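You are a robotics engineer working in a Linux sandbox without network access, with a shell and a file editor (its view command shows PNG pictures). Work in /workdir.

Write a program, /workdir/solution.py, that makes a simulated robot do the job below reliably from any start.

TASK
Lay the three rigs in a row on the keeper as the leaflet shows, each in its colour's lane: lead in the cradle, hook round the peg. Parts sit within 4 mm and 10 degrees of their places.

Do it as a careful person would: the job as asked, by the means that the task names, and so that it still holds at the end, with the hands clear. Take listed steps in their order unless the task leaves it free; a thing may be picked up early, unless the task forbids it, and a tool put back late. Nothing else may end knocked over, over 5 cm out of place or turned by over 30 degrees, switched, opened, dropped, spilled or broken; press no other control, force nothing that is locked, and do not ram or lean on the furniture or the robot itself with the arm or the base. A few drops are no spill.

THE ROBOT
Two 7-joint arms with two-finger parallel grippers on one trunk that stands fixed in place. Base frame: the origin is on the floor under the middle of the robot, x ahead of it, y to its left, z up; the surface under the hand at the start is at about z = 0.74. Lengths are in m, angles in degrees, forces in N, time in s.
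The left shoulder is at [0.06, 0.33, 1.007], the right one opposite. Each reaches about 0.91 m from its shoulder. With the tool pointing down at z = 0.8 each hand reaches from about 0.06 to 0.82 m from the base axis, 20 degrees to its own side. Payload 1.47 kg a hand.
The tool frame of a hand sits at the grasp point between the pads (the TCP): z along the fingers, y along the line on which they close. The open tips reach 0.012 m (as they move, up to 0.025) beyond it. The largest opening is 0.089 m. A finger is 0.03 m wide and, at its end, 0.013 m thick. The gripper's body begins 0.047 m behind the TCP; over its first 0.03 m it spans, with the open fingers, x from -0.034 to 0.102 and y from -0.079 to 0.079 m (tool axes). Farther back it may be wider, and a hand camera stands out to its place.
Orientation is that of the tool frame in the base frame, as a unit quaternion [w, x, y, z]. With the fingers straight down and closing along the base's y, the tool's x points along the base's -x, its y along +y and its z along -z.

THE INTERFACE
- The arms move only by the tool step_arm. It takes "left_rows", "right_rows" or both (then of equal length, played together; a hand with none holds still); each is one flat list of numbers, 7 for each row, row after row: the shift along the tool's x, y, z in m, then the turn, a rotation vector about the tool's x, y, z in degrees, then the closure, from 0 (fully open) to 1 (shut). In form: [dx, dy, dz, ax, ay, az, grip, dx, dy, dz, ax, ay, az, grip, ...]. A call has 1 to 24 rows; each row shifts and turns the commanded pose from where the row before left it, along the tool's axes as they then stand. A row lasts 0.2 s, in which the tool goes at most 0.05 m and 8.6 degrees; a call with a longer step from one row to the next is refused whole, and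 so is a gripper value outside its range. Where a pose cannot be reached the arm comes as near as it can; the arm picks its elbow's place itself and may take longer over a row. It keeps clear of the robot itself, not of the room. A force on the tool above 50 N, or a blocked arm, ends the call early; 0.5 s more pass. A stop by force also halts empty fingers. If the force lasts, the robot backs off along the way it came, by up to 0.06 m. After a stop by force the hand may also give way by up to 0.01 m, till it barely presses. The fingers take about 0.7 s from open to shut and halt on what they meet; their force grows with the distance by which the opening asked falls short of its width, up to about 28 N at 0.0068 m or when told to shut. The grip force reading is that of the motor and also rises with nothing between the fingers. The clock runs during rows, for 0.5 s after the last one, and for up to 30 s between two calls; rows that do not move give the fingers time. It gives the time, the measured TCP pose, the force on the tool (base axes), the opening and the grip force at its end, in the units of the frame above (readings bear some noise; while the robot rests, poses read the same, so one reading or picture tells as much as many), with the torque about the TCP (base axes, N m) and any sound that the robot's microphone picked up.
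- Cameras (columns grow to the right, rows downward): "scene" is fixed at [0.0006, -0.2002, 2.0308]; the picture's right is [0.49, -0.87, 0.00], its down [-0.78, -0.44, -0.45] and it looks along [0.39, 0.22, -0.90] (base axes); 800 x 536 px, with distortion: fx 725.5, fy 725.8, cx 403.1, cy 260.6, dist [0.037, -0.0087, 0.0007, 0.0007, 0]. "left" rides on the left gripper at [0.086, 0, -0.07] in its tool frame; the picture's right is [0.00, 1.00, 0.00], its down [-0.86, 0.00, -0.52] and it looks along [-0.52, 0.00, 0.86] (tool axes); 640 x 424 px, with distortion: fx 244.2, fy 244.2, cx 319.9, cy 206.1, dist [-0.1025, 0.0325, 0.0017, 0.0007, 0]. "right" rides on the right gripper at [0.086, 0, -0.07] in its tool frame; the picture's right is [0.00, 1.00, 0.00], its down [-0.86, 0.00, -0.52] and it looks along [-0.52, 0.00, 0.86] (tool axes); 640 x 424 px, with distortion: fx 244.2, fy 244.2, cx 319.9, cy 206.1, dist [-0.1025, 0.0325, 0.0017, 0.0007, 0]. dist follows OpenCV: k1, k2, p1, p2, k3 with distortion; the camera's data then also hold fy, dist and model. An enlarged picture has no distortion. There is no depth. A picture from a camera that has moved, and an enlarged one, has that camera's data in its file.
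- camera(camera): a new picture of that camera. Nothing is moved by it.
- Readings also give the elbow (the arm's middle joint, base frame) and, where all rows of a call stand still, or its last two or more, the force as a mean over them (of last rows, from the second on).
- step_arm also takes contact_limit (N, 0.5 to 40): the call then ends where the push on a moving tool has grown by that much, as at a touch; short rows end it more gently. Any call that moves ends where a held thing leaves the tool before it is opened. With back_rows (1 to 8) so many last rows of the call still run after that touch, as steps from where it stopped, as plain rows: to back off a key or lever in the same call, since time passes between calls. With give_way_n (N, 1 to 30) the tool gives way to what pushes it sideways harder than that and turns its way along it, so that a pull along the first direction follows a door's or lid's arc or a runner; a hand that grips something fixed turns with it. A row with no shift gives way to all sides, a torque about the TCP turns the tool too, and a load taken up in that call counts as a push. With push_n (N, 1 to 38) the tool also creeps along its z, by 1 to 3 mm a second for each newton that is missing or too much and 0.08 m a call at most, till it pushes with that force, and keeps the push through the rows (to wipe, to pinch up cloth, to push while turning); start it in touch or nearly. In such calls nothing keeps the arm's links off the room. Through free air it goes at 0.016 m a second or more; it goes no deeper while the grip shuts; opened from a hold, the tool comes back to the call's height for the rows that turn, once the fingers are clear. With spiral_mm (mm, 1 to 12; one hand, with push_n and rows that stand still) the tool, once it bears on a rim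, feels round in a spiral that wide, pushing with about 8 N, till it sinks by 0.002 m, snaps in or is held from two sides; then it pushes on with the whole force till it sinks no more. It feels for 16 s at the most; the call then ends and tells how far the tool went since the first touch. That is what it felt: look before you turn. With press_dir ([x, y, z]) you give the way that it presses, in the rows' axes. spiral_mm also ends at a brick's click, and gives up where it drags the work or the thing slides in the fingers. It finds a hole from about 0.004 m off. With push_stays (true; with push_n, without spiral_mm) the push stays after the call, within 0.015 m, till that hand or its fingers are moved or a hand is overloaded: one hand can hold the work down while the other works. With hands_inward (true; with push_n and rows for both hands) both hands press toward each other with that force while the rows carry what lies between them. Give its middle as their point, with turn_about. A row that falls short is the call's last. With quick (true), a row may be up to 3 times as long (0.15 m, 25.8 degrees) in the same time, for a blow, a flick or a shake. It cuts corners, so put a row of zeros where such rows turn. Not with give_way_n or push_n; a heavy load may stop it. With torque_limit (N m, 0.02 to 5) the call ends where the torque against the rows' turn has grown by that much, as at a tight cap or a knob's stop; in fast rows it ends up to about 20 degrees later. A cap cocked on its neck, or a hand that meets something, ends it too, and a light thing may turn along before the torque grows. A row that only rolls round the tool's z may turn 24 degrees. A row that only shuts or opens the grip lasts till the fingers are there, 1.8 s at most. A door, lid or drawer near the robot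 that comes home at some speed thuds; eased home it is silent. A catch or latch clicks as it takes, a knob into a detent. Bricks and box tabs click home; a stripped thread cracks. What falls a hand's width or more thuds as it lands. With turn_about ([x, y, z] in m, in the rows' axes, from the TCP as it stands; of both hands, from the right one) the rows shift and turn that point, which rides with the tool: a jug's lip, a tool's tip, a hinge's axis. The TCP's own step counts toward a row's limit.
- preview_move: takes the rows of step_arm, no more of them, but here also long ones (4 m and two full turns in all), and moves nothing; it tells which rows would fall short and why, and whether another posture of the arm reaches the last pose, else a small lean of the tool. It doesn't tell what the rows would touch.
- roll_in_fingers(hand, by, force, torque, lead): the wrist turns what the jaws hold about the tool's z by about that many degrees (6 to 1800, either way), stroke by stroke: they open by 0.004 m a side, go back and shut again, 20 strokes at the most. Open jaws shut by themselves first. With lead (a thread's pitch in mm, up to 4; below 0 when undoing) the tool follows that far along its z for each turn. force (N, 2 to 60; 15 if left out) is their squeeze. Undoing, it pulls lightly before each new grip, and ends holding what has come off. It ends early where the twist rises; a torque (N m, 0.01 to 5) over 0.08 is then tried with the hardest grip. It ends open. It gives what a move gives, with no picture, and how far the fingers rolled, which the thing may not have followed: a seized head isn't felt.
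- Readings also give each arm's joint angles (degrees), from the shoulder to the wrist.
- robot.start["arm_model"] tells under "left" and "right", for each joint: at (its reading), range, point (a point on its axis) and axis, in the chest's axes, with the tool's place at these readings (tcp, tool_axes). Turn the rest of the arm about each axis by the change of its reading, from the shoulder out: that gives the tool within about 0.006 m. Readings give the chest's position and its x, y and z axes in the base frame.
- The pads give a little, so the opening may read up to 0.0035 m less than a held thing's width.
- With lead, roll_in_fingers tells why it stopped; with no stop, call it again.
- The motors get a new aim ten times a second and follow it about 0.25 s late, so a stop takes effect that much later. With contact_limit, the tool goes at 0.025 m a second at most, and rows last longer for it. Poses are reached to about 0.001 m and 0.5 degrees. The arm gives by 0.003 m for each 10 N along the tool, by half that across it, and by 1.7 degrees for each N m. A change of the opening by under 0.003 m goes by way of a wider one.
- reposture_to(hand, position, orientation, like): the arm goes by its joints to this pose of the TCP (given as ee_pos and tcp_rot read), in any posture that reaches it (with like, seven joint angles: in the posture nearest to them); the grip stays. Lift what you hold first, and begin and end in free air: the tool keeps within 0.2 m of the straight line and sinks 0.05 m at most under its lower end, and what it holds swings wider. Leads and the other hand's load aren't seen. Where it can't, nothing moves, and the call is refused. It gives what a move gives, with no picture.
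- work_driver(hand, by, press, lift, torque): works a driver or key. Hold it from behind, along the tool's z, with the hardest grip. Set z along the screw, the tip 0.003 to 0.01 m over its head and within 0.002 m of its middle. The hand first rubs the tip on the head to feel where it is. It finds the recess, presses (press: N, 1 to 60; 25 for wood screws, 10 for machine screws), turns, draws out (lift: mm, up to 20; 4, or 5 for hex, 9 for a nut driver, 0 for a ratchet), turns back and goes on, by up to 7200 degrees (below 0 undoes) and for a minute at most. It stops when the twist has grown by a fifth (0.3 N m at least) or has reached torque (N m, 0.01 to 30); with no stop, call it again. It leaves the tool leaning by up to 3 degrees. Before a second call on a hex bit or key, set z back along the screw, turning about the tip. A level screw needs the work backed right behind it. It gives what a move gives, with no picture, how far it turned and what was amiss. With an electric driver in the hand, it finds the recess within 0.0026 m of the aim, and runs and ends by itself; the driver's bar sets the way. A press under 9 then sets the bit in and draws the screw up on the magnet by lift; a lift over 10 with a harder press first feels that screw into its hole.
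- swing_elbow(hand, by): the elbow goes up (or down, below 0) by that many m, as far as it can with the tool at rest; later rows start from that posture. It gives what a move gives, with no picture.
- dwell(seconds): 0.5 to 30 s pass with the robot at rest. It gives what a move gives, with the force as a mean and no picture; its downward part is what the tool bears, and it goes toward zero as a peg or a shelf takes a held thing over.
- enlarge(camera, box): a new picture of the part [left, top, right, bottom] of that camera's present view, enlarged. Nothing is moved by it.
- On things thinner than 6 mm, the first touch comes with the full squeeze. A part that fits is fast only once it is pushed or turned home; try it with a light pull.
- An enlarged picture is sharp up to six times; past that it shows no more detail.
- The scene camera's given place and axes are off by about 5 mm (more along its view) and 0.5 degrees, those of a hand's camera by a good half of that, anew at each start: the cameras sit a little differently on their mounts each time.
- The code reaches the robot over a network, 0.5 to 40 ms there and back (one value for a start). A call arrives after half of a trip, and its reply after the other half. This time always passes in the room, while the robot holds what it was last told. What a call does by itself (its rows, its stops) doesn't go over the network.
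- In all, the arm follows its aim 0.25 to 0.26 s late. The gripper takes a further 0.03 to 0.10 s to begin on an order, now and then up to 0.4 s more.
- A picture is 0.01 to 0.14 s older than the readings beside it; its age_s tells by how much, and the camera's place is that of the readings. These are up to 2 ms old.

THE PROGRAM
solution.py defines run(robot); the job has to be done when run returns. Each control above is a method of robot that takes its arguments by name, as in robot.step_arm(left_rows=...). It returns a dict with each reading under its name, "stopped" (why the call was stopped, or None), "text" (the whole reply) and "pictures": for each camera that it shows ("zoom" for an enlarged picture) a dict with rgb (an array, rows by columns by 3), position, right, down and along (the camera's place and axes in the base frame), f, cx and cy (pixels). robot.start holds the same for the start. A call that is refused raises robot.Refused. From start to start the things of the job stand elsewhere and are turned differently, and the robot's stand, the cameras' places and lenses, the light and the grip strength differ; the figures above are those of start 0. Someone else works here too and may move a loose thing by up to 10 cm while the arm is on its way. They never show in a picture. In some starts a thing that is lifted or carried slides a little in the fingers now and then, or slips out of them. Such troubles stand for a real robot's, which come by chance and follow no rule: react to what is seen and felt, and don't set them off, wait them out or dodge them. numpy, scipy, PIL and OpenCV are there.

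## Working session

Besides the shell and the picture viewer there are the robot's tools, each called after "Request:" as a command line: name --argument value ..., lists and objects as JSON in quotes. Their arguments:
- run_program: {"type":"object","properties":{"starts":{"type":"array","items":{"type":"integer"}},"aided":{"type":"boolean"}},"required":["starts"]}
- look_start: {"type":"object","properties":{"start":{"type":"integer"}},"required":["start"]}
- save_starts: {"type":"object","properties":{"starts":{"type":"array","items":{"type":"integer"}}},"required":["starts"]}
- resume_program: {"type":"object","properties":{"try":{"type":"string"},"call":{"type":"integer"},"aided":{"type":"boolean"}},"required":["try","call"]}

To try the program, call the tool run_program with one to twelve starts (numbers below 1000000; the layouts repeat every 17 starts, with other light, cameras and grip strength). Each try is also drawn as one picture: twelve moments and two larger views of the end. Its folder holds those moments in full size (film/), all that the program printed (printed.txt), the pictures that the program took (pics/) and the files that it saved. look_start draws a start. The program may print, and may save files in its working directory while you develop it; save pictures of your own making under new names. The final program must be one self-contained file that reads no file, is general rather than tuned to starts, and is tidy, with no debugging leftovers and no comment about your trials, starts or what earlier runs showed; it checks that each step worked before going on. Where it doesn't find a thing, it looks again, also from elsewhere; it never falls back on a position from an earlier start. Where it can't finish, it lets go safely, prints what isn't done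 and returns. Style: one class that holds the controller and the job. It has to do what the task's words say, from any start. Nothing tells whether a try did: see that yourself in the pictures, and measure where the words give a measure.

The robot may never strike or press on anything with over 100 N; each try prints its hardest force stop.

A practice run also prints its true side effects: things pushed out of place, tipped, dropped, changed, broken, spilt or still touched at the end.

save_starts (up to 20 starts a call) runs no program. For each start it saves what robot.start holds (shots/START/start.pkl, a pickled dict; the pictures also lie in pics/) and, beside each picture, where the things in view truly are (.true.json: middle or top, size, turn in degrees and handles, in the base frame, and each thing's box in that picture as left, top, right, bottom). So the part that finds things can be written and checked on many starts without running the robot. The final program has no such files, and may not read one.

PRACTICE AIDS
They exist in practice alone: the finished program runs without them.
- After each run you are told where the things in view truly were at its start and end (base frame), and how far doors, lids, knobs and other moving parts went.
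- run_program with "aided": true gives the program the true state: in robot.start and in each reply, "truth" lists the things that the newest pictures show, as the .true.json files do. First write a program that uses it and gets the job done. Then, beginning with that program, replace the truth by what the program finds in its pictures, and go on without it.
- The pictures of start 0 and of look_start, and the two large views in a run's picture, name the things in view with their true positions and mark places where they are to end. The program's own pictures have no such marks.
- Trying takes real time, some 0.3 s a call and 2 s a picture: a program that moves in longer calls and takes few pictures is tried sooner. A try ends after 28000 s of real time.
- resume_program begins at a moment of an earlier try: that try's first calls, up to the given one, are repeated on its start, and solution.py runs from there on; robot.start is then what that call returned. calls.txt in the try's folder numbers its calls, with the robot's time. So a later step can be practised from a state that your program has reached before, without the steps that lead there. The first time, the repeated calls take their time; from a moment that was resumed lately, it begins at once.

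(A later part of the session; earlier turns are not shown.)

View /tmp/m.png

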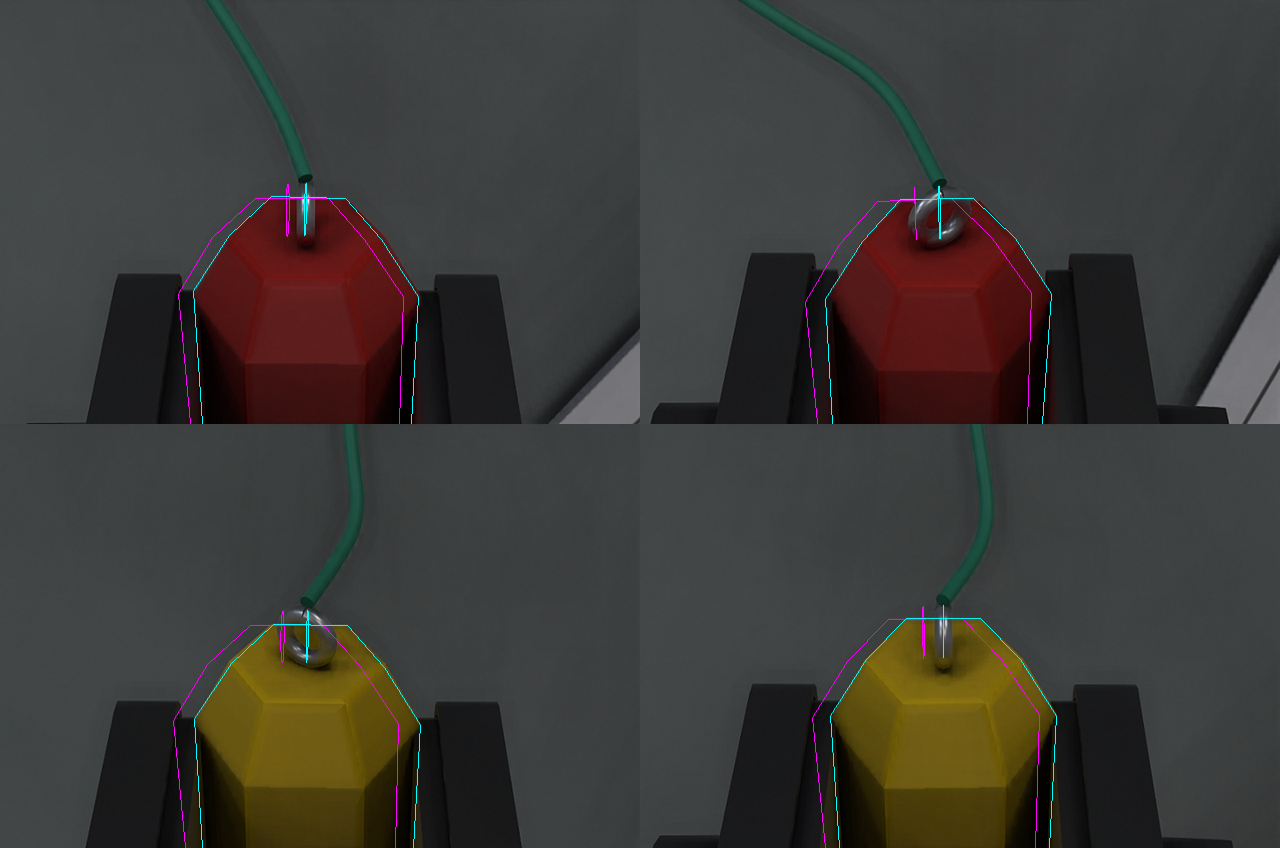

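```bash
cd /workdir && wc -l dev/p1_vision.py dev/p2_job.py dev/p3_debug.py && cat dev/p2_job.py | sed -n 1,420p
```

```text
  608 dev/p1_vision.py
  935 dev/p2_job.py
   98 dev/p3_debug.py
 1641 total


# ---------------------------------------------------------------- the robot and the job

FLIP = np.diag([1.0, -1.0, -1.0])       # between a hand's frame and its tool frame
TIP = 0.025                             # finger tips beyond the TCP
WRIST = np.array([0, 0, TIP + 0.247])   # in the hand's frame
CAMERA = np.array([0.086, 0, TIP + 0.07])  # in the hand's frame
FULL_OPENING = 0.089
ROW_TIME, MAX_ROWS = 0.2, 24
UP = np.array([0, 0, 1.0, 0, 0, 0])
SIDE = {"left": -1, "right": 1}
STRETCH = (0.172, 0.638)                # least and most from shoulder to wrist
ELBOW_HOUSING = 0.10                    # from the elbow joint, along its axis
WRIST_GAP = 0.089                       # least distance from the wrist's middle to the wall
CAMERA_REACH = 0.115                    # from the hand's axis
CAMERA_GAP = 0.015                      # least distance from the camera to the wall
WALL_GAP = 0.21                         # from the keeper's middle, past the cradles
LEAFLET_GAP = 0.26                      # from the keeper's middle, past the blue lane
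EDGE_GAP = 0.14                         # from the keeper's middle, as near to the table's edge as is safe

OTHER = {"hook": "lead", "lead": "hook"}
DIAMETER = {"hook": 0.014, "lead": 0.018}
RADIUS = {"hook": 0.007, "lead": 0.008}                 # height of a lying part's axis
WIDTH = {"hook": (0.010, 0.017), "lead": (0.013, 0.022)}  # openings that mean it is held
EYE = {"hook": np.array([-0.020, 0, 0]), "lead": np.array([0.025, 0, 0])}
HANG = {"hook": 0.252, "lead": 0.273}   # how far the rest of the rig hangs below the held part's eye
TOPPLE = {"hook": [(0.11, 0.19), (0.235, 0.125)], "lead": [(0.05, 0.255), (0.12, 0.19)]}  # that eye's run, height
TRAIL = {"hook": np.array([-0.085, 0, 0.085]), "lead": np.array([0, 0, 0.08])}  # where it is laid down from
SEAT = {"hook": np.array([0, 0.104, 0.007, 90, 0, 0]), "lead": np.array([0, -0.119, 0.008, 90, 0, 0])}
POST_TOP = {"hook": 0.010, "lead": 0.012}
BEND = np.array([0.032, -0.012, 0])     # middle of the hook's bend
TETHER = 0.195                          # greatest distance between the eyes that leaves the braid slack
TABLE = -0.012                          # in the keeper's frame
LANDING = {"lead": np.array([0.16, -0.095, TABLE]), "hook": np.array([0.16, 0.11, TABLE])}
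STAGE = {"lead": np.array([0.15, -0.06, TABLE + 0.008, 90, 0, 0]),
         "hook": np.array([0.156, 0.112, TABLE + 0.007, 85, 0, 0])}
NEAR_STAGE = {"red": np.array([0.026, 0.03, 0.007, 80, 0, 0]),      # for a hook, within the tether
              "yellow": np.array([0.028, 0.03, 0.007, 80, 0, 0]),
              "blue": np.array([0.14, 0.085, TABLE + 0.007, 65, 0, 0])}
MOST_TOPPLES = 12                       # for one lead, to bring its eye upright
MOST_NUDGES = 4                         # for a part that does not lie true in its place
MOST_STEPS = 40                         # for one rig


class RigJob:
    """Controls the arms and does the job."""

    def __init__(self, robot):
        self.robot = robot
        self.state = robot.start
        self.model = robot.start["arm_model"]
        self.chest = np.array(robot.start["chest position"])
        self.closure = {hand: 0.0 for hand in SIDE}
        self.mount = {}
        self.keeper = None
        self.wall = self.shoulder("right")[1] - 0.16
        self.leaflet = np.inf
        self.views = []
        self.fouled = False     # whether braid crosses the part that was examined last
        self.misses = self.nudges = 0
        self.topples = dict.fromkeys(LANES, 0)
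        self.at = {colour: {} for colour in LANES}
        self.seated = {colour: set() for colour in LANES}

    # ------------------------------------------------------------ arm geometry

    def pose(self, hand):
        w, x, y, z = self.state[hand + "_tcp_rot"]
        rotation = Rotation.from_quat([x, y, z, w]).as_matrix() @ FLIP
        tips = np.array(self.state[hand + "_ee_pos"]) - TIP * rotation[:, 2]
        return pose_of(tips, rotation)

    def shoulder(self, hand):
        return self.chest + self.model[hand]["point"][0]

    def wrist(self, hand, pose):
        """The wrist's place as seen from the shoulder."""
        return place(pose, WRIST) - self.shoulder(hand)

    def heading(self, hand, pose):
        x, y, _ = self.wrist(hand, pose)
        return np.degrees(np.arctan2(y, x))

    def stretch(self, hand, pose):
        x, y, z = self.wrist(hand, pose)
        return np.hypot(np.hypot(x, y) - 0.076, z)

    def unwound(self, hand, pose, limit=166):
        """The pose with its yaw counted, and kept, within the range of the last joint.

        A yaw midway between that range's ends goes to the end that the joint is nearer to.
        """
        heading, bias = self.heading(hand, pose), -0.06 * SIDE[hand] * self.state[hand + "_joint angles"][6]
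        return np.r_[pose[:3], heading + np.clip(wrap(pose[3] - heading - bias) + bias, -limit, limit), pose[4:]]

    def leaned(self, hand, pose):
        """The pose with the hand leaning as far as the wall and the reach need, and the lean for the reach."""
        too_near = np.clip(self.wall + WRIST_GAP - place(pose, WRIST)[1], 0, 0.1)
        upright = Rotation.from_rotvec([-too_near / WRIST[2], 0, 0])
        heading = np.radians(self.heading(hand, pose))
        axis = np.array([np.sin(heading), -np.cos(heading), 0]) * np.sign(self.stretch(hand, pose) - STRETCH[0])
        for lean in range(0, 41):
            turn = Rotation.from_rotvec(lean * axis, degrees=True) * upright
            result = pose_of(pose[:3], turn.as_matrix() @ axes(pose))
            if STRETCH[0] <= self.stretch(hand, result) <= STRETCH[1]:
                break
        return result, lean

    def posture(self, hand, pose, swivel):
        """Joint angles for a pose with the third joint at swivel, and the elbow housing's place."""
        model = self.model[hand]
        points, joint_axes = np.array(model["point"]) + self.chest, unit(np.array(model["axis"]))
        tool = self.chest + model["tcp"] + np.r_[np.zeros((1, 3)), 0.1 * np.array(model["tool_axes"])]
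        goal = place(pose, [0, 0, TIP] + np.r_[np.zeros((1, 3)), 0.1 * FLIP])

        def turned(marks, free, joints):
            change = np.insert(free, 2, swivel) - model["at"]
            turns = Rotation.from_rotvec(joint_axes * change[:, None], degrees=True).as_matrix()
            for joint in reversed(range(joints)):
                marks = points[joint] + (marks - points[joint]) @ turns[joint].T
            return marks

        heading = self.heading(hand, pose)
        guess = [SIDE[hand] * heading - swivel, 10, 110, 0, 60, SIDE[hand] * wrap(heading - pose[3])]
        free = least_squares(lambda free: (turned(tool, free, 7) - goal).ravel(), guess, x_scale=50, max_nfev=40).x
        return np.insert(free, 2, swivel), turned(points[3] - ELBOW_HOUSING * joint_axes[3], free, 3)

    def swivel(self, hand):
        return self.state[hand + "_joint angles"][2]

    def crowding(self, hand, poses, swivel):
        """How far the elbow comes into a wide margin before the wall, at these poses."""
        if hand == "left":
            return 0.0
        return max(0.0, self.wall + 0.11 - min(self.posture(hand, pose, swivel)[1][1] for pose in poses))

    def swivel_for(self, hand, poses):
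        """The third joint's angle that keeps the elbow off the wall at these poses."""
        return min((0, 15, -15, 30), key=lambda swivel: self.crowding(hand, poses, swivel) + 3e-5 * swivel ** 2)

    def next_swivel(self, hand, poses):
        """The same, as far as one move may change it without bulging much."""
        return np.clip(self.swivel_for(hand, poses), self.swivel(hand) - 24, self.swivel(hand) + 24)

    def must_swivel(self, hand, poses):
        now = self.crowding(hand, poses, self.swivel(hand))
        return abs(self.swivel(hand)) > 45 or (
            now > 0.05 and now > self.crowding(hand, poses, self.swivel_for(hand, poses)) + 0.005)

    def camera_is_clear(self, pose):
        """Whether the camera of a low hand at this pose stays off the wall and the leaflet."""
        x, y, _ = place(np.r_[pose[:4], 0, 0], [CAMERA_REACH, 0, 0])
        return y > self.wall + CAMERA_GAP and x < max(self.leaflet, pose[0] + 0.04)

    def sweep(self, hand, yaw):
        """The yaws that the hand passes as it turns to this one."""
        pose = self.pose(hand)
        return np.linspace(self.unwound(hand, pose, 180)[3], self.unwound(hand, np.r_[pose[:3], yaw, pose[4:]])[3], 19)

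    def turning_line(self, hand, yaw):
        """The least y of the hand at which its camera stays off the wall all through that turn."""
        return self.wall + CAMERA_GAP - CAMERA_REACH * np.sin(np.radians(self.sweep(hand, yaw))).min()

    # ------------------------------------------------------------ motion

    def moved(self, reply):
        """Keep the readings that a move ends with; False if it was stopped."""
        self.state = reply
        if "left the tool" in (reply["stopped"] or ""):
            print("A part has slipped from the fingers.")
        return not reply["stopped"]

    def travel(self, hand, target, swivel):
        """Go through free air by the joints, which also sets the elbow's lean.

        Such a way bulges, so it is taken in short legs near the wall.
        """
        start, end = self.unwound(hand, self.pose(hand), 180), self.unwound(hand, self.leaned(hand, target)[0])
        by_wall = min(place(pose, WRIST)[1] for pose in (start, end)) < self.wall + 0.2
        legs = 1 + by_wall * int(np.linalg.norm(end[:3] - start[:3]) / 0.14)
        return (all(self.reposture(hand, pose, self.next_swivel(hand, [pose]))
                    for pose in np.linspace(start, end, legs + 1)[1:-1]) and self.reposture(hand, end, swivel))

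    def reposture(self, hand, target, swivel):
        target = self.unwound(hand, self.leaned(hand, target)[0])
        joints, _ = self.posture(hand, target, swivel)
        x, y, z, w = Rotation.from_matrix(axes(target) @ FLIP).as_quat().tolist()
        try:
            return self.moved(self.robot.reposture_to(hand=hand, position=place(target, [0, 0, TIP]).tolist(),
                                                      orientation=[w, x, y, z], like=joints.tolist()))
        except self.robot.Refused:
            return self.glide(hand, target)

    def mind_elbow(self, hand, target):
        """Lean the elbow away from the wall, with the hand at rest, if the way to this pose needs it."""
        poses = [self.pose(hand), target]
        for _ in range(3):
            if self.must_swivel(hand, poses):
                self.travel(hand, poses[0], self.next_swivel(hand, poses))

    def turn_to(self, hand, yaw):
        """Turn the hand by its last joint alone, far enough from the wall for its camera to pass."""
        if np.ptp(self.sweep(hand, yaw)) > 35:
            pose = self.pose(hand)
            if pose[1] < self.turning_line(hand, yaw):
                pose[1] = self.turning_line(hand, yaw)
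                self.glide(hand, pose, speed=0.08)
            self.travel(hand, np.r_[pose[:3], yaw, pose[4:]], self.swivel(hand))

    def glide(self, hand, target, speed=0.2, ease=2, pivot=(0, 0, 0), **options):
        """Move the hand's pivot point in a straight line; speed builds up twice over ease rows.

        Returns False if the move was stopped.
        """
        start, end = self.unwound(hand, self.pose(hand), 180), self.unwound(hand, target)
        start, end = (np.r_[place(pose, pivot), pose[3:]] for pose in (start, end))
        change = end - start
        steps = max(1, np.linalg.norm(change[:3]) / (speed * ROW_TIME), np.linalg.norm(change[3:]) / 7.5)
        legs = int(np.ceil(steps / (MAX_ROWS - 2 * ease + 1)))
        profile = np.ones(int(np.ceil(steps / legs)))
        profile = np.convolve(np.convolve(profile, np.ones(ease)), np.ones(ease))
        for leg in range(legs):
            path = start + change * (leg + np.cumsum(profile)[:, None] / profile.sum()) / legs
            path[:, :3] -= axes(path) @ pivot
            if not self.follow(hand, path, **options):
                return False
        return True

    def follow(self, hand, path, **options):
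        rows, last = [], self.pose(hand)
        for pose in path:
            tool = axes(last) @ FLIP
            shift = (place(pose, [0, 0, TIP]) - place(last, [0, 0, TIP])) @ tool
            turn = Rotation.from_matrix(tool.T @ axes(pose) @ FLIP).as_rotvec(degrees=True)
            rows += [*shift.tolist(), *turn.tolist(), self.closure[hand]]
            last = pose
        return self.moved(self.robot.step_arm(**{hand + "_rows": rows}, **options))

    def wait(self, hand, rows=2):
        self.moved(self.robot.step_arm(**{hand + "_rows": [0, 0, 0, 0, 0, 0, self.closure[hand]] * rows}))

    def set_opening(self, hand, opening):
        self.closure[hand] = float(np.clip(1 - opening / FULL_OPENING, 0, 1))
        self.wait(hand, 1)

    def rise(self, hand, height, **options):
        target = self.pose(hand) + height * UP
        return self.glide(hand, self.leaned(hand, target)[0], **options)

    def off_wall(self, hand, pose, gap):
        """The pose within reach, with hand and wrist at least this far from the wall."""
        too_near = self.wall + gap - min(pose[1], place(pose, WRIST)[1])
        return self.leaned(hand, pose + [0, max(too_near, 0), 0, 0, 0, 0])[0]

    def approach(self, hand, target):
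        """Go to a pose above the work without passing low over anything on the way."""
        target = self.off_wall(hand, target, 0.092)
        start, end = self.unwound(hand, self.pose(hand), 180), self.unwound(hand, target)
        ahead = [target, target - 0.05 * UP]
        if (np.linalg.norm(end[:2] - start[:2]) < 0.12 and abs(end[3] - start[3]) < 35
                and not self.must_swivel(hand, ahead)):
            if start[2] < end[2] - 0.02:
                self.rise(hand, end[2] - start[2])
            return self.glide(hand, target)
        # A way by the joints is curved, so it begins and ends well off the table and the wall.
        out, back = (self.off_wall(hand, pose + max(PART_LEVEL + 0.13 - pose[2], 0) * UP, 0.125)
                     for pose in (start, end))
        if np.linalg.norm(out[:3] - start[:3]) > 0.01:
            self.mind_elbow(hand, out)
            self.glide(hand, out)
        return (self.travel(hand, back, self.swivel_for(hand, ahead))
                and (np.allclose(back[:3], end[:3]) or self.glide(hand, target)))

    def lower(self, hand, target, speed=0.012):
        """Go gently to a pose, or until a touch; returns how far above it the hand stays."""
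        for _ in range(2):
            touched = not self.glide(hand, target, speed=speed, ease=1, contact_limit=2.5)
            if touched or np.linalg.norm(self.pose(hand)[:3] - target[:3]) < 0.0008:
                break
        return self.pose(hand)[2] - target[2]

    def holds(self, hand, kind):
        narrowest, widest = WIDTH[kind]
        return self.closure[hand] == 1 and narrowest < self.state[hand + "_width"] < widest

    def park(self, hand):
        """Take a hand out of the other one's way."""
        rest = np.array([0.45, 0.52, 1.055] if hand == "left" else [0.50, self.wall + 0.15, 1.20])
        if np.linalg.norm(self.pose(hand)[:3] - rest) > 0.02:
            self.approach(hand, np.r_[rest, 0, 0, 0])

    def use(self, hand):
        """Make room for this hand, and see that its camera is calibrated."""
        self.park("left" if hand == "right" else "right")
        if hand not in self.mount:
            self.calibrate(hand)

    # ------------------------------------------------------------ looking

    def look(self, hand, point, half):
        """An enlarged view that reaches about half metres round a point."""
        self.wait(hand)
        lens = self.robot.start["pictures"][hand]
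        rows, columns = lens["rgb"].shape[:2]
        x, y, z = local(self.pose(hand), point) - CAMERA
        ahead = max(-0.515 * x - 0.857 * z, 0.02)
        flat = np.array([-y, 0.515 * z - 0.857 * x]) / ahead
        flat *= 1 + lens["dist"][0] * min(flat @ flat, 1.5)
        size = np.clip(lens["f"] * half / ahead, rows / 12, rows / 2) * np.array([columns / rows, 1])
        middle = np.clip(flat * lens["f"] + [lens["cx"], lens["cy"]], size, [columns, rows] - size)
        box = np.r_[middle - size, middle + size].round().astype(int).tolist()
        picture = self.robot.enlarge(camera=hand, box=box)["pictures"]["zoom"]
        view = make_view(picture, self.mount.get(hand, np.zeros(6)))
        if self.keeper is not None:
            ignore_keeper(view, self.keeper)
        return view

    def look_down(self, hand, point, half, offset, yaw=90, pitch=-15):
        """A view of a point from a camera at this offset from it."""
        pose = np.array([0, 0, 0, yaw, pitch, 0], float)
        pose[:3] = point + offset - place(pose, CAMERA)
        self.closure[hand] = 0.0
        self.approach(hand, pose)
        return self.look(hand, point, half)

    def find_keeper(self):
        """Search for the keeper, and measure it along with the right camera's mount."""
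        for x, y in ((0.45, -0.28), (0.45, -0.10), (0.35, -0.28), (0.55, -0.20), (0.45, 0.10)):
            keeper = spot_keeper(self.look_down("right", np.array([x, y, KEEPER_TOP]), 0.24, (0, 0.11, 0.44)))
            if keeper is not None:
                if self.keeper is None:
                    self.wall, self.leaflet = keeper[1] - WALL_GAP, keeper[0] + LEAFLET_GAP
                self.keeper = keeper
                return self.calibrate("right")
        raise RuntimeError("the keeper was not found")

    def calibrate(self, hand):
        """Find the error of a hand camera's mount, and the keeper's exact pose, from the stripes."""
        stations = {"right": (((0, 0.03, 0.34), 90, -26), ((0, 0.11, 0.21), 90, -3), ((0.05, 0, 0.30), 0, -21),
                              ((0, -0.11, 0.21), -90, -3), ((0, -0.02, 0.27), -90, -26)),
                    "left": (((-0.08, 0.22, 0.30), 110, 3), ((-0.04, 0.24, 0.36), 70, 0))}[hand]
        views = []
        for _ in range(2):
            views += [self.look_down(hand, self.keeper[:3], 0.10, *station) for station in stations]
            free = ("mount", "keeper") if hand == "right" else ("mount",)
            mount, keeper, misfit = fit_keeper(views, np.zeros(6), self.keeper, free)
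            if misfit < 0.0008:
                self.mount[hand], self.keeper = mount, keeper
                return
        raise RuntimeError("the keeper's stripes could not be measured")

    def follow_keeper(self, view):
        """Take up the keeper's new place if it has been moved; False if it is not in this view from above."""
        _, keeper, misfit = fit_keeper([view], self.mount["right"], self.keeper, ("keeper",))
        change = relative(self.keeper, keeper)
        if misfit < 0.0006 and np.linalg.norm(change[:2]) + 0.0025 * abs(change[3]) > 0.003:
            self.keeper = keeper
        return misfit < 0.0006

    def survey(self, colour):
        """Search for the parts of a rig whose place is not known, first round the one that is."""
        self.use("right")
        self.views = []
        spots = place(self.keeper, [[x, y, 0] for y in (0.41, 0.14, 0.55, 0.28, 0.02) for x in (-0.06, 0.06)])
        for known in self.at[colour].values():
            spots = spots[np.argsort(np.linalg.norm(spots - known[:3], axis=1))[:6]]
        for spot in spots:
            self.views.append(self.look_down("right", spot, 0.25, (0, 0.02, 0.46)))
            found = match_parts(self.views, colour, self.at[colour])
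            if len(found) == 2:
                break
        self.at[colour] = found
        # On its own stripe a part shows only from close by.
        for kind, y in product(BODY, (-0.055, 0, 0.055)):
            if kind not in found and OTHER[kind] in self.seated[colour]:
                found[kind] = compose(self.keeper, np.array([LANES[colour], y, RADIUS[kind], 90, 0, 0]))
                self.examine("right", colour, kind)

    def grip_yaw(self, pose):
        """The hand's yaw for a part: with the camera at its front, if there is room for it."""
        return pose[3] if self.camera_is_clear(pose) else pose[3] + 180

    def examine(self, hand, colour, kind):
        """Measure a lying part from close by and stay above it; None if it is not there."""
        pose = self.at[colour].pop(kind)
        for _ in range(2):
            yaw, views = self.grip_yaw(pose), []
            stance, asides = np.r_[pose[:3], yaw, 0, 0], (0.045 if np.sin(np.radians(yaw)) > 0 else -0.045, 0)
            off_stripe = np.abs(local(self.keeper, pose[:3])[:2] - [LANES[colour], 0]) - STRIPE
            if kind == "lead" and off_stripe.max() < 0.006:
                # Seen at a slant, it stands out from its stripe.
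                stance[3], asides = self.keeper[3] + 90, (0.09, -0.09)
            for aside in asides:
                self.approach(hand, compose(stance, np.array([-0.025, aside, 0.06, 0, 0, 0])))
                views.append(self.look(hand, place(pose, BEND / 3 * (kind == "hook")), 0.065))
            fit, sure = measure_part(views, colour, kind, pose)
            if sure:
                self.at[colour][kind] = fit.pose
                self.fouled = is_fouled(views[-1], kind, fit.pose)
                return fit.pose
            if fit is None or fit.wire < 0.4:
                break
            pose = np.r_[fit.pose[:2], pose[2], fit.pose[3:]]
        return None

    def in_hand(self, hand, colour, kind, held):
        """Where the held part now sits in the hand's frame; the fingers keep it straight and in their middle."""
        pose = compose(self.pose(hand), held)
        view = self.look(hand, place(pose, BEND / 2 * (kind == "hook")), 0.036)
        for loose in (1, 3):
            fit = fit_part([view], colour, kind, pose, np.array([0.003, 0.003, 0.001, 5, 5, 8]) * loose)
            if fit.misfit < 0.0008 and fit.wire > 0.45:
                return np.where([1, 0, 1, 0, 1, 1], relative(self.pose(hand), fit.pose), held)
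            pose = fit.pose
        return held

    def eye_roll(self, pose):
        """How far a lead right before the right hand's camera is rolled from having its eye upright."""
        return ring_roll(self.look("right", place(pose, RING.mean(0)), 0.01), pose)
```

```bash
cd /workdir && sed -n 420,935p dev/p2_job.py
```

```text
        return ring_roll(self.look("right", place(pose, RING.mean(0)), 0.01), pose)

    # ------------------------------------------------------------ handling

    def feel(self, hand):
        """Press a little on what a finger stands on; returns the level direction away from it."""
        pose = self.pose(hand)
        self.follow(hand, [pose - 0.0025 * UP])
        self.wait(hand, 3)
        force, torque = (np.array(self.state[hand + key]) @ axes(pose) for key in ("_contact_force", "_ft_torque"))
        self.follow(hand, [pose])
        return unit(axes(pose) @ [torque[1] + TIP * force[0], TIP * force[1] - torque[0], 0] * [1, 1, 0])

    def pick(self, hand, colour, kind, pose, bite):
        """Pinch a part with the tips bite below its axis, or as deep as they get.

        Returns the part's pose in the hand, or None, and the way out from what kept a finger up, or None.
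        A part that cannot be pinched for that is drawn out that way.
        """
        yaw = self.grip_yaw(pose)
        along = np.sign(np.cos(np.radians(yaw - pose[3])))
        roll = 7 if kind == "hook" else np.clip(pose[5], -10, 10)
        grip = np.r_[pose[:3], yaw, along * np.clip(pose[4], -12, 12) / 2, along * roll]
        grip = compose(self.leaned(hand, grip)[0], -bite * UP)
        self.closure[hand] = 1 - (DIAMETER[kind] + (0.009, 0.015)[self.misses % 2]) / FULL_OPENING
        self.turn_to(hand, yaw)
        reached, way_out = -np.inf, None
        if self.glide(hand, compose(grip, 0.02 * UP), speed=0.12):
            reached = bite - self.lower(hand, grip)
            way_out = self.feel(hand) if reached < bite / 5 else None
        if reached > (-0.003 if kind == "hook" else 0):
            if reached < bite - 0.001:
                self.follow(hand, [self.pose(hand) + 0.0006 * UP])
            self.set_opening(hand, 0)
            self.wait(hand)
        if self.holds(hand, kind):
            self.misses = 0
            held = relative(self.pose(hand), pose)
            return np.r_[held[0], 0, held[2], 0 if along > 0 else 180, held[4:]], way_out
        self.release(hand, kind)
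        if way_out is None:
            self.misses += 1
        else:
            self.at[colour][kind] = self.drag(hand, kind, pose, way_out)
        return None, None

    def release(self, hand, kind):
        if self.closure[hand] == 1:
            self.set_opening(hand, max(DIAMETER[kind], self.state[hand + "_width"]) + 0.007)
        self.wait(hand, 1)
        self.glide(hand, compose(self.pose(hand), 0.045 * UP), speed=0.08)
        self.closure[hand] = 0.0

    def lift_and_turn(self, hand, yaw):
        """Lift the held part and turn it; for a wide turn, so high that its braid hangs below the fingers."""
        height = 0.04 if np.ptp(self.sweep(hand, yaw)) < 100 else 0.13
        self.rise(hand, PART_LEVEL + height - self.pose(hand)[2], speed=0.06)
        self.turn_to(hand, yaw)

    def shift(self, hand, colour, kind, held, spot):
        """Move the held part a little way, and lay it at a level pose."""
        self.lift_and_turn(hand, spot[3] - held[3])
        self.glide(hand, np.r_[spot[:2], spot[2] + 0.04, self.pose(hand)[3:]], speed=0.1)
        self.put_down(hand, colour, kind, held, spot)

    def rub(self, hand, kind, pose, stroke, yaw):
        """Bear on a lying part's top with the shut finger tips, and draw them along by a stroke."""
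        start = self.leaned(hand, np.r_[pose[:3] - stroke / 4 + [0, 0, RADIUS[kind]], yaw, 0, 0])[0]
        self.closure[hand] = 1.0
        self.turn_to(hand, yaw)
        if self.glide(hand, start + 0.016 * UP, speed=0.06) and self.lower(hand, start - 0.004 * UP) < 0.010:
            shares = np.linspace(0, 1, 8 + int(np.linalg.norm(stroke) / 0.005))
            self.follow(hand, self.pose(hand) + np.outer(shares, np.r_[stroke, 0, 0, 0]), push_n=3.5, contact_limit=15)
        self.rise(hand, 0.045, speed=0.08)
        self.closure[hand] = 0.0

    def drag(self, hand, kind, pose, way):
        """Draw a lying part a little way along, but not to the table's edge; returns its likely pose."""
        stroke = 0.03 * way
        stroke[0] = max(stroke[0], min(self.keeper[0] - EDGE_GAP - pose[0], 0))
        self.rub(hand, kind, pose, stroke, self.grip_yaw(pose))
        return pose + np.r_[0.7 * stroke, 0, 0, 0]

    def tease(self, hand, colour, point):
        """Take a heap apart in which no part can be made out, by an end that sticks out.

        That end is laid down at a tilt, so a lead that stands upright falls over.
        """
        point = np.r_[point[:2], PART_LEVEL]
        end = loose_end(self.look_down(hand, point, 0.065, (0, 0, 0.2)), colour, point)
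        if end is not None:
            held, _ = self.pick(hand, colour, "lead", end, 0.011)
            if held is not None:
                self.shift(hand, colour, "lead", held + [0, 0, 0, 0, 0, 30], end + [0, 0.07, 0, 0, 0, 0])
            self.at[colour] = {kind: self.at[colour][kind] for kind in self.seated[colour]}

    def roll_over(self, hand, pose):
        """Roll a hook's bead under the finger tips toward its proper side; returns its new pose."""
        turn = min((RESTING_ROLL - pose[5]) % 360, 125)
        stroke = -2 * RADIUS["hook"] * np.radians(turn + 10) * axes(np.r_[pose[:4], 0, 0])[:, 1]
        ends = pose[:3] + np.outer([-0.25, 0.75], stroke)
        yaw = min(pose[3] + 90, pose[3] - 90, key=lambda yaw: abs(wrap(yaw - self.heading(hand, pose)))
                  + 180 * (not all(self.camera_is_clear(np.r_[end, yaw, 0, 0]) for end in ends)))
        self.rub(hand, "hook", np.r_[place(pose, [-0.005, 0, 0]), pose[3:]], stroke, yaw)
        return np.r_[pose[:3] + stroke / 2, pose[3], 0, pose[5] + turn]

    def put_down(self, hand, colour, kind, held, spot):
        """Lay the held part at a level pose; a hook is tilted toward its resting roll."""
        resting = 0.0
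        if kind == "hook":
            resting = 180 - RESTING_ROLL if abs(wrap(held[5] - RESTING_ROLL)) > 105 else RESTING_ROLL
        along = np.cos(np.radians(held[3]))
        tilt = along * np.array([np.clip(-held[4], -15, 15), np.clip(wrap(resting - held[5]), -30, 30)])
        target = np.r_[spot[:3], spot[3] - held[3], tilt]
        target = compose(self.leaned(hand, target)[0], np.r_[-held[:3], 0, 0, 0])
        fingers = place(target, [[x, y, 0] for x in (-0.015, 0.015) for y in (-0.026, 0.026)])
        part = place(compose(target, held), OUTLINE[kind])
        target[2] += spot[2] - RADIUS[kind] - min(fingers[:, 2].min(), part[:, 2].min())
        self.glide(hand, target + 0.02 * UP, speed=0.1)
        if self.holds(hand, kind):
            self.lower(hand, target - 0.012 * UP)
            self.rise(hand, 0.001)
        self.at[colour].pop(kind, None)
        if self.holds(hand, kind):
            self.at[colour][kind] = compose(self.pose(hand), held)
        self.release(hand, kind)

    def move_eye(self, hand, kind, held, yaw, legs, **options):
        """Move the held part's eye along legs of point, speed and ease; False if it is lost or stopped."""
        eye = place(held, EYE[kind])
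        for point, speed, ease in legs:
            target = self.leaned(hand, compose(np.r_[point, yaw, 0, 0], np.r_[-eye, 0, 0, 0]))[0]
            self.mind_elbow(hand, target)
            if not (self.holds(hand, kind) and self.glide(hand, target, speed, ease, eye, **options)):
                return False
        return self.holds(hand, kind)

    def hoist(self, hand, colour, kind, held, yaw, goal):
        """Lift a rig by the held part till the other one hangs free, and carry it to above a point.

        Moves with the rig hanging are eased over one period of its swing, so that it does not swing.
        """
        start = place(compose(self.pose(hand), held), EYE[kind])
        below = self.at[colour].get(OTHER[kind], start)[:3].copy()
        out = below[:2] - self.shoulder(hand)[:2]
        below[:2] -= unit(out) * max(np.linalg.norm(out) - 0.64, 0)
        below[0] = max(below[0], self.keeper[0] - EDGE_GAP + 0.04)
        below[1] = max(below[1], self.turning_line(hand, yaw) + abs(EYE[kind][0]))
        self.at[colour], self.seated[colour] = {}, set()
        if not self.move_eye(hand, kind, held, self.pose(hand)[3],
                             [(start + [0, 0, 0.04], 0.05, 2), (below + [0, 0, 0.17], 0.12, 2)]):
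            return False
        turned = compose(np.r_[below + [0, 0, 0.17], yaw, 0, 0], np.r_[-place(held, EYE[kind]), 0, 0, 0])
        high = KEEPER_TOP + HANG[kind] + 0.05
        route = [(np.r_[below[:2], high], 0.05, 5)]
        if below[1] > goal[1] + 0.35:
            route += [(np.r_[goal[0], goal[1] + 0.3, high], 0.2, 5)]
        return (self.travel(hand, turned, self.swivel_for(hand, [turned]))
                and self.move_eye(hand, kind, held, yaw, route + [(np.r_[goal[:2], high], 0.2, 5)]))

    def land(self, hand, colour, kind, held, landing, way):
        """Lay the hanging part down on a point so that it falls the given way."""
        route = [(landing - 0.008 * way + [0, 0, HANG[kind] + 0.008], 0.06, 5)]
        route += [(landing + run * way + [0, 0, height], 0.06, 2) for run, height in TOPPLE[kind]]
        if not self.move_eye(hand, kind, held, self.pose(hand)[3], route):
            return False
        heading = np.degrees(np.arctan2(way[1], way[0])) + 180 * (kind == "lead")
        self.at[colour][OTHER[kind]] = np.r_[landing + 0.032 * way + [0, 0, 0.008], heading, 0, 0]
        self.topples[colour] += kind == "hook"
        return True

    def lay_down(self, hand, colour, kind, held, spot):
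        """Lay a part down from on high; moving ahead as it sinks, a hook trails its braid clear of itself."""
        self.turn_to(hand, spot[3] - held[3])
        if self.move_eye(hand, kind, held, spot[3] - held[3], [(place(spot, EYE[kind] + TRAIL[kind]), 0.08, 2)]):
            self.put_down(hand, colour, kind, held, spot)
            return kind in self.at[colour]
        return self.abandon(hand, kind)

    def abandon(self, hand, kind):
        """Set down whatever the hand still holds, right below it."""
        if self.holds(hand, kind):
            pose = self.pose(hand)
            self.glide(hand, np.r_[pose[:2], min(pose[2], PART_LEVEL + 0.04), pose[3:]], speed=0.08)
            self.lower(hand, np.r_[pose[:2], PART_LEVEL - 0.015, pose[3:]], speed=0.02)
        self.release(hand, kind)
        return False

    # ------------------------------------------------------------ the job

    def seat_of(self, colour, kind):
        return compose(self.keeper, SEAT[kind] + [LANES[colour], 0, 0, 0, 0, 0])

    def stage_of(self, colour, kind):
        """Where a part waits. A hook on the table is drawn along by its lead, which straightens the braid."""
        near = kind == "hook" and (colour == "red" or "lead" in self.seated[colour])
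        return compose(self.keeper, NEAR_STAGE[colour] if near else STAGE[kind])

    def tether(self, colour):
        """From the eye of a seated lead to that of its hook."""
        return place(self.at[colour]["hook"], EYE["hook"]) - place(self.seat_of(colour, "lead"), EYE["lead"])

    def hand_for(self, pose):
        """The right hand if it reaches, else the one that has to lean less."""
        leans = {hand: self.leaned(hand, np.r_[pose[:3], 0, 0, 0])[1] for hand in ("right", "left")}
        return "right" if leans["right"] <= 4 else min(leans, key=leans.get)

    def free_layout(self, hand, kind):
        """The landing, the way of falling and the held part's pose at the clearest place within reach."""
        clutter = clutter_map(self.views[:2], self.keeper)
        best, least = None, np.inf
        for x in np.arange(-0.08, 0.081, 0.02):
            for y in np.arange(0.23, 0.55, 0.02):
                for way in COMPASS[::4]:
                    ends = np.array([[x, y], [x, y] - 0.19 * way])
                    spot, landing = place(self.keeper, np.c_[ends, [-0.003, -0.003]])
                    far = max(np.linalg.norm((point - self.shoulder(each))[:2]) for point in (spot, landing)
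                              for each in {hand, "right"})
                    if abs(ends[1, 0]) > 0.10 or ends[1, 1] < 0.21:
                        continue
                    cost = clutter(ends) + 20 * max(far - 0.64, 0)
                    if cost < least:
                        best, least = (landing, spot), cost
        landing, spot = best
        x, y, _ = (landing - spot) * np.sign(EYE[kind][0])
        return landing, unit(spot - landing), np.r_[spot + [0, 0, RADIUS[kind]], np.degrees(np.arctan2(y, x)), 0, 0]

    def keeper_layout(self, colour, kind, held, hanging):
        """The landing, the way of falling and the held part's pose for laying a rig out by the keeper.

        A lead keeps its spin as it hangs, so it lies with its eye upright if it falls along the plane
        in which that eye stood when it was lifted.
        """
        heading = -90
        if kind == "hook":
            heading = np.clip(105 + wrap(2 * (hanging[3] + hanging[5] - self.keeper[3] - 105)) / 2, 70, 150)
        way = axes(np.array([0, 0, 0, self.keeper[3] + heading, 0, 0]))[:, 0]
        # A hook held back to front hangs its rig beyond the hand, which needs room by the wall.
        landing = LANDING[OTHER[kind]] + [0, 0.04 * (kind == "hook" and held[3] != 0), 0]
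        return place(self.keeper, landing) - 0.03 * way, way, self.stage_of(colour, kind)

    def fetch(self, colour, kind, aside=False):
        """Bring a rig by one part to the keeper, or aside, where the left hand leaves it for the right."""
        hand = self.hand_for(self.at[colour][kind])
        self.use(hand)
        rough, pose = self.at[colour][kind], self.examine(hand, colour, kind)
        if pose is None or self.misses > 2:
            self.misses += 1
            if self.misses > 1:
                self.tease(hand, colour, rough)
            return False
        held, way_out = self.pick(hand, colour, kind, pose, 0.005)
        if held is None:
            return False
        if way_out is not None:
            # Held by its top only, it is moved away from what kept a finger up.
            self.seated[colour] = set()
            spot = pose[:3] + 0.024 * way_out
            if spot[0] < self.keeper[0] - EDGE_GAP:
                spot = pose[:3] + [0.06, 0, 0.009]
            self.shift(hand, colour, kind, held, np.r_[spot, pose[3], 0, 0])
            return False
        aside, hanging = aside or hand == "left", self.at[colour].get(OTHER[kind], pose)
        landing, way, spot = (self.free_layout(hand, kind) if aside
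                              else self.keeper_layout(colour, kind, held, hanging))
        carried = self.hoist(hand, colour, kind, held, spot[3] - held[3] if aside else self.keeper[3] + 90, landing)
        if carried and not aside:
            self.follow_keeper(self.look(hand, self.keeper[:3], 0.19))
            landing, way, spot = self.keeper_layout(colour, kind, held, hanging)
        if carried and self.land(hand, colour, kind, held, landing, way):
            return self.lay_down(hand, colour, kind, held, spot)
        return self.abandon(hand, kind)

    def seat_lead(self, colour):
        """Take the lead of a rig that lies by the keeper and lay it in its cradle.

        One that lies with its eye askew is put back, turned so that toppling it anew rights it.
        Where the braid lies over the hook, the rig is first lifted by the lead, which takes it off.
        """
        self.use("right")
        if self.examine("right", colour, "hook") is None:
            return False
        if self.fouled:
            del self.at[colour]["lead"]
            self.survey(colour)
            if "lead" in self.at[colour]:
                self.fetch(colour, "lead")
            return False
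        pose = self.examine("right", colour, "lead")
        held, way_out = (None, None) if pose is None else self.pick("right", colour, "lead", pose, 0.004)
        if held is None:
            return False
        self.rise("right", 0.04, speed=0.06)
        seat, spot, askew = self.seat_of(colour, "lead"), self.stage_of(colour, "lead"), 0
        ready = way_out is None and held[3] == 0 and self.holds("right", "lead")
        if ready and self.topples[colour] < MOST_TOPPLES:
            askew = self.eye_roll(compose(self.pose("right"), self.in_hand("right", colour, "lead", held)))
        if ready and not askew:
            # Brought in from the front, the lead keeps the braid off the cradles.
            self.lift_and_turn("right", seat[3])
            way_in = place(seat, EYE["lead"] + [[0.03, 0, 0.045], [0, 0, 0.04]])
            if self.move_eye("right", "lead", held, seat[3], [(point, 0.08, 2) for point in way_in]):
                line = self.tether(colour)
                self.at[colour]["hook"][:2] -= unit(line)[:2] * max(np.linalg.norm(line) - TETHER, 0)
                return self.set_in(colour, "lead", held)
        spot += [0, -0.025 * bool(askew), 0, 10 - askew, 0, 0]
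        self.shift("right", colour, "lead", held, spot)
        if askew and "lead" in self.at[colour]:
            # The next topple is aimed past the eye's plane, by turns more and less.
            self.at[colour]["lead"][5] = askew * (1.5, 1.25)[self.topples[colour] % 2]
        return bool(askew)

    def seat_hook(self, colour):
        """Take the hook of a rig whose lead is seated and lay it round its peg."""
        self.use("right")
        pose = self.examine("right", colour, "hook")
        if pose is None:
            return False
        if self.fouled:
            return self.fetch(colour, "hook")
        spot, upright = self.stage_of(colour, "hook"), abs(wrap(pose[5] - RESTING_ROLL)) < 22
        has_room = np.linalg.norm(pose[:3] - spot[:3]) < 0.035 or (
            local(self.keeper, pose[:3])[0] > 0.13 and np.linalg.norm(self.tether(colour)) < TETHER + 0.009)
        if 120 < pose[5] % 360 < 325 and has_room:
            self.at[colour]["hook"] = self.roll_over("right", pose)
            return False
        held, way_out = self.pick("right", colour, "hook", pose, 0.002)
        if held is None:
            return False
        # On an arc round the lead the braid is lifted off any post that it lies behind.
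        seat = self.seat_of(colour, "hook")
        arc = place(self.keeper, [[LANES[colour], y, z] for y, z in ((0.015, 0.14), (0.068, 0.095), (0.084, 0.04))])
        self.rise("right", 0.03, speed=0.06)
        self.move_eye("right", "hook", held, self.pose("right")[3], [(arc[0], 0.12, 2)])
        if upright and way_out is None and held[3] == 0:
            self.turn_to("right", seat[3])
            if self.move_eye("right", "hook", held, seat[3], [(point, 0.025, 1) for point in arc], contact_limit=2.5):
                return self.set_in(colour, "hook", held) and self.check(colour, "lead")
            self.move_eye("right", "hook", held, seat[3], [(arc[0], 0.06, 2)])
        self.lay_down("right", colour, "hook", held, spot)
        return False

    def set_in(self, colour, kind, held):
        """Set the part that the right hand holds near its place into it, and check the result."""
        seat = self.seat_of(colour, kind)

        def hand_pose():
            """With the tips on the posts; a hook's bend dips over the peg."""
            hand = np.r_[seat[:3], seat[3] - held[3], 0, 0]
            point, goal = np.zeros(3), seat[:3]
            if kind == "hook":
                hand[4:] = np.clip(6 - held[4], -5, 12), np.clip(2 - held[5], -8, 8)
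                point, goal = BEND, place(seat, BEND)
            hand[:2] += (goal - place(compose(hand, held), point))[:2]
            hand[2] = self.keeper[2] + POST_TOP[kind]
            return hand

        self.at[colour].pop(kind, None)
        self.mind_elbow("right", hand_pose())
        self.glide("right", hand_pose() + 0.018 * UP, speed=0.06)
        caught, self.nudges = True, 0
        if self.holds("right", kind):
            held = self.in_hand("right", colour, kind, held)
            self.glide("right", hand_pose() + 0.014 * UP, speed=0.05)
            caught = self.lower("right", hand_pose() - 0.001 * UP, speed=0.008) > 0.003
        self.release("right", kind)
        if self.check(colour, kind) and (caught or kind == "lead" and any(abs(self.at[colour][kind][4:]) > [3.5, 5])):
            return self.nudge(colour, kind)
        return kind in self.seated[colour]

    def nearly_seated(self, colour, kind):
        off = relative(self.seat_of(colour, kind), self.at[colour][kind])
        return (np.abs(off) < [0.03 if kind == "lead" else 0.012, 0.007, 0.012, 25, 30, 45]).all()

    def nudge(self, colour, kind):
        """Press home a part that has caught on the rim of its place; a lead may roll onto another face."""
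        self.use("right")
        pose, seat = self.at[colour][kind], self.seat_of(colour, kind)
        self.approach("right", np.r_[pose[:3], seat[3:]] + 0.05 * UP)
        top = [0, 0, RADIUS[kind]]
        self.rub("right", kind, pose, (place(seat, top) - place(pose, top)) * [1, 1, 0], seat[3])
        self.nudges += 1
        if self.check(colour, kind) and self.seated[colour] == {"lead"} and self.topples[colour] < MOST_TOPPLES:
            self.approach("right", seat + 0.025 * UP)
            self.at[colour]["lead"][5] = self.eye_roll(self.at[colour]["lead"])
            if self.at[colour]["lead"][5]:
                self.seated[colour] = set()
        return kind in self.seated[colour]

    def check(self, colour, kind):
        """Measure whether a part sits in its place; a doubt is settled by looks from elsewhere."""
        self.seated[colour].discard(kind)
        self.at[colour].pop(kind, None)
        for back, asides in ((0.03, (-0.03, 0.03)), (0.015, (0.045, 0)), (0.045, (-0.045, 0.01))):
            seat, views = self.seat_of(colour, kind), []
            for aside in asides:
                self.approach("right", compose(seat, np.array([back * np.sign(EYE[kind][0]), aside, 0.06, 0, 0, 0])))
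                views.append(self.look("right", place(seat, BEND / 2 * (kind == "hook")), 0.045))
            fit, sure = measure_part(views, colour, kind, seat, favour=0.15)
            if fit is not None:
                self.at[colour][kind] = fit.pose
            off = relative(seat, fit.pose) if sure else np.full(6, np.inf)
            # The dark gap between peg and wire makes a seated hook look rolled.
            if np.linalg.norm(off[:3]) < 0.0035 and np.linalg.norm(off[3:5]) < 8 and abs(off[5]) < (
                    18 if kind == "hook" else 8):
                self.seated[colour].add(kind)
                self.nudges = 0
                return True
            if not self.follow_keeper(self.look_down("right", self.keeper[:3], 0.12, (0, 0.11, 0.21), 90, -3)):
                self.find_keeper()
        return False

    def loose(self, colour):
        """The parts of a rig that have been found and are not seated."""
        return [kind for kind in ("hook", "lead") if kind in self.at[colour] and kind not in self.seated[colour]]

    def handle(self, colour, failures):
        """The part to lift a rig by: the hook, or in turns the lead when that keeps failing."""
        loose = self.loose(colour)
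        return loose[-1 if failures % 6 > 3 else 0]

    def laid_out(self, colour):
        """Whether a rig lies spread out by the keeper, so that its lead can go straight to the cradle."""
        hook, lead = self.at[colour]["hook"], self.at[colour]["lead"]
        near = np.linalg.norm(self.tether(colour)) < TETHER
        staged = np.linalg.norm(hook[:3] - self.stage_of(colour, "hook")[:3]) < 0.05
        return (near or staged) and np.linalg.norm(hook[:3] - lead[:3]) > 0.11 and (np.abs(lead[4:]) < [25, 45]).all()

    def step(self, colour, failures):
        """Take the next step that a rig needs; returns whether it brought the rig further."""
        kind = "hook" if "lead" in self.seated[colour] else "lead"
        caught = kind in self.at[colour] and self.nearly_seated(colour, kind)
        if caught and self.nudges < MOST_NUDGES:
            return self.nudge(colour, kind)
        if kind == "hook" and failures < 8:
            return self.seat_hook(colour)
        if len(self.loose(colour)) == 2 and not caught and failures < 3 and self.laid_out(colour):
            return self.seat_lead(colour)
        return self.fetch(colour, self.handle(colour, failures))

    def draw_back(self, colour):
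        """Take a lead off any braid that it lies across, by moving it its length toward its eye."""
        hand = self.hand_for(self.at[colour]["lead"])
        self.use(hand)
        pose = self.examine(hand, colour, "lead")
        if pose is not None and self.fouled:
            held, _ = self.pick(hand, colour, "lead", pose, 0.004)
            if held is not None:
                self.shift(hand, colour, "lead", held, np.r_[place(pose, [0.045, 0, 0]), pose[3], 0, 0])

    def uncover(self, colour):
        """Lay aside any rig whose hook lies on this one's braid and would be caught up by it."""
        self.at[colour] = {}
        self.survey(colour)
        if len(self.at[colour]) < 2:
            return
        ends = np.array([place(self.at[colour]["hook"], EYE["hook"]), self.at[colour]["lead"][:3]])
        view = self.look_down("right", ends.mean(0), 0.17, (0, -0.03, 0.40))
        braid, views = trace_braid(view, ends), self.views + [view]
        for other in (each for each in LANES if each != colour and not self.seated[each]):
            self.at[other] = match_parts(views, other, {})
            if "hook" not in self.at[other] or not meets_braid(view, braid, self.at[other]["hook"]):
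                continue
            self.at[colour] = {}
            if "lead" in self.at[other]:
                self.draw_back(other)
            for failures in range(8):
                if len(self.at[other]) < 2:
                    self.survey(other)
                if not self.loose(other) or self.fetch(other, self.handle(other, failures), aside=True):
                    break

    def lay(self, colour):
        """Work on a rig until its lead and then its hook are seated, or it is not to be found."""
        if not self.seated[colour]:
            self.uncover(colour)
        failures = fruitless = 0
        for _ in range(MOST_STEPS):
            if len(self.seated[colour]) == 2 or fruitless == 3:
                break
            if len(self.at[colour]) < 2:
                self.survey(colour)
            if self.loose(colour):
                failures = 0 if self.step(colour, failures) else failures + 1
            else:
                fruitless += 1

    def work(self):
        self.park("left")
        self.find_keeper()
        for _ in range(3):
            for colour in LANES:
                self.lay(colour)
            if all([self.check(colour, kind) for colour in LANES for kind in ("lead", "hook")]):
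                break

    def run(self):
        """Do the job, with a fresh beginning after a fault, and leave the hands empty and clear."""
        for _ in range(2):
            try:
                self.work()
                break
            except Exception as error:
                print(f"Interrupted: {error!r}")
                for hand, kind in product(SIDE, BODY):
                    if self.holds(hand, kind):
                        self.abandon(hand, kind)
        for hand in SIDE:
            self.park(hand)
        for colour, kind in product(LANES, ("lead", "hook")):
            if kind not in self.seated[colour]:
                print(f"Not done: the {colour} {kind} is not in its place.")


def run(robot):
    RigJob(robot).run()
```

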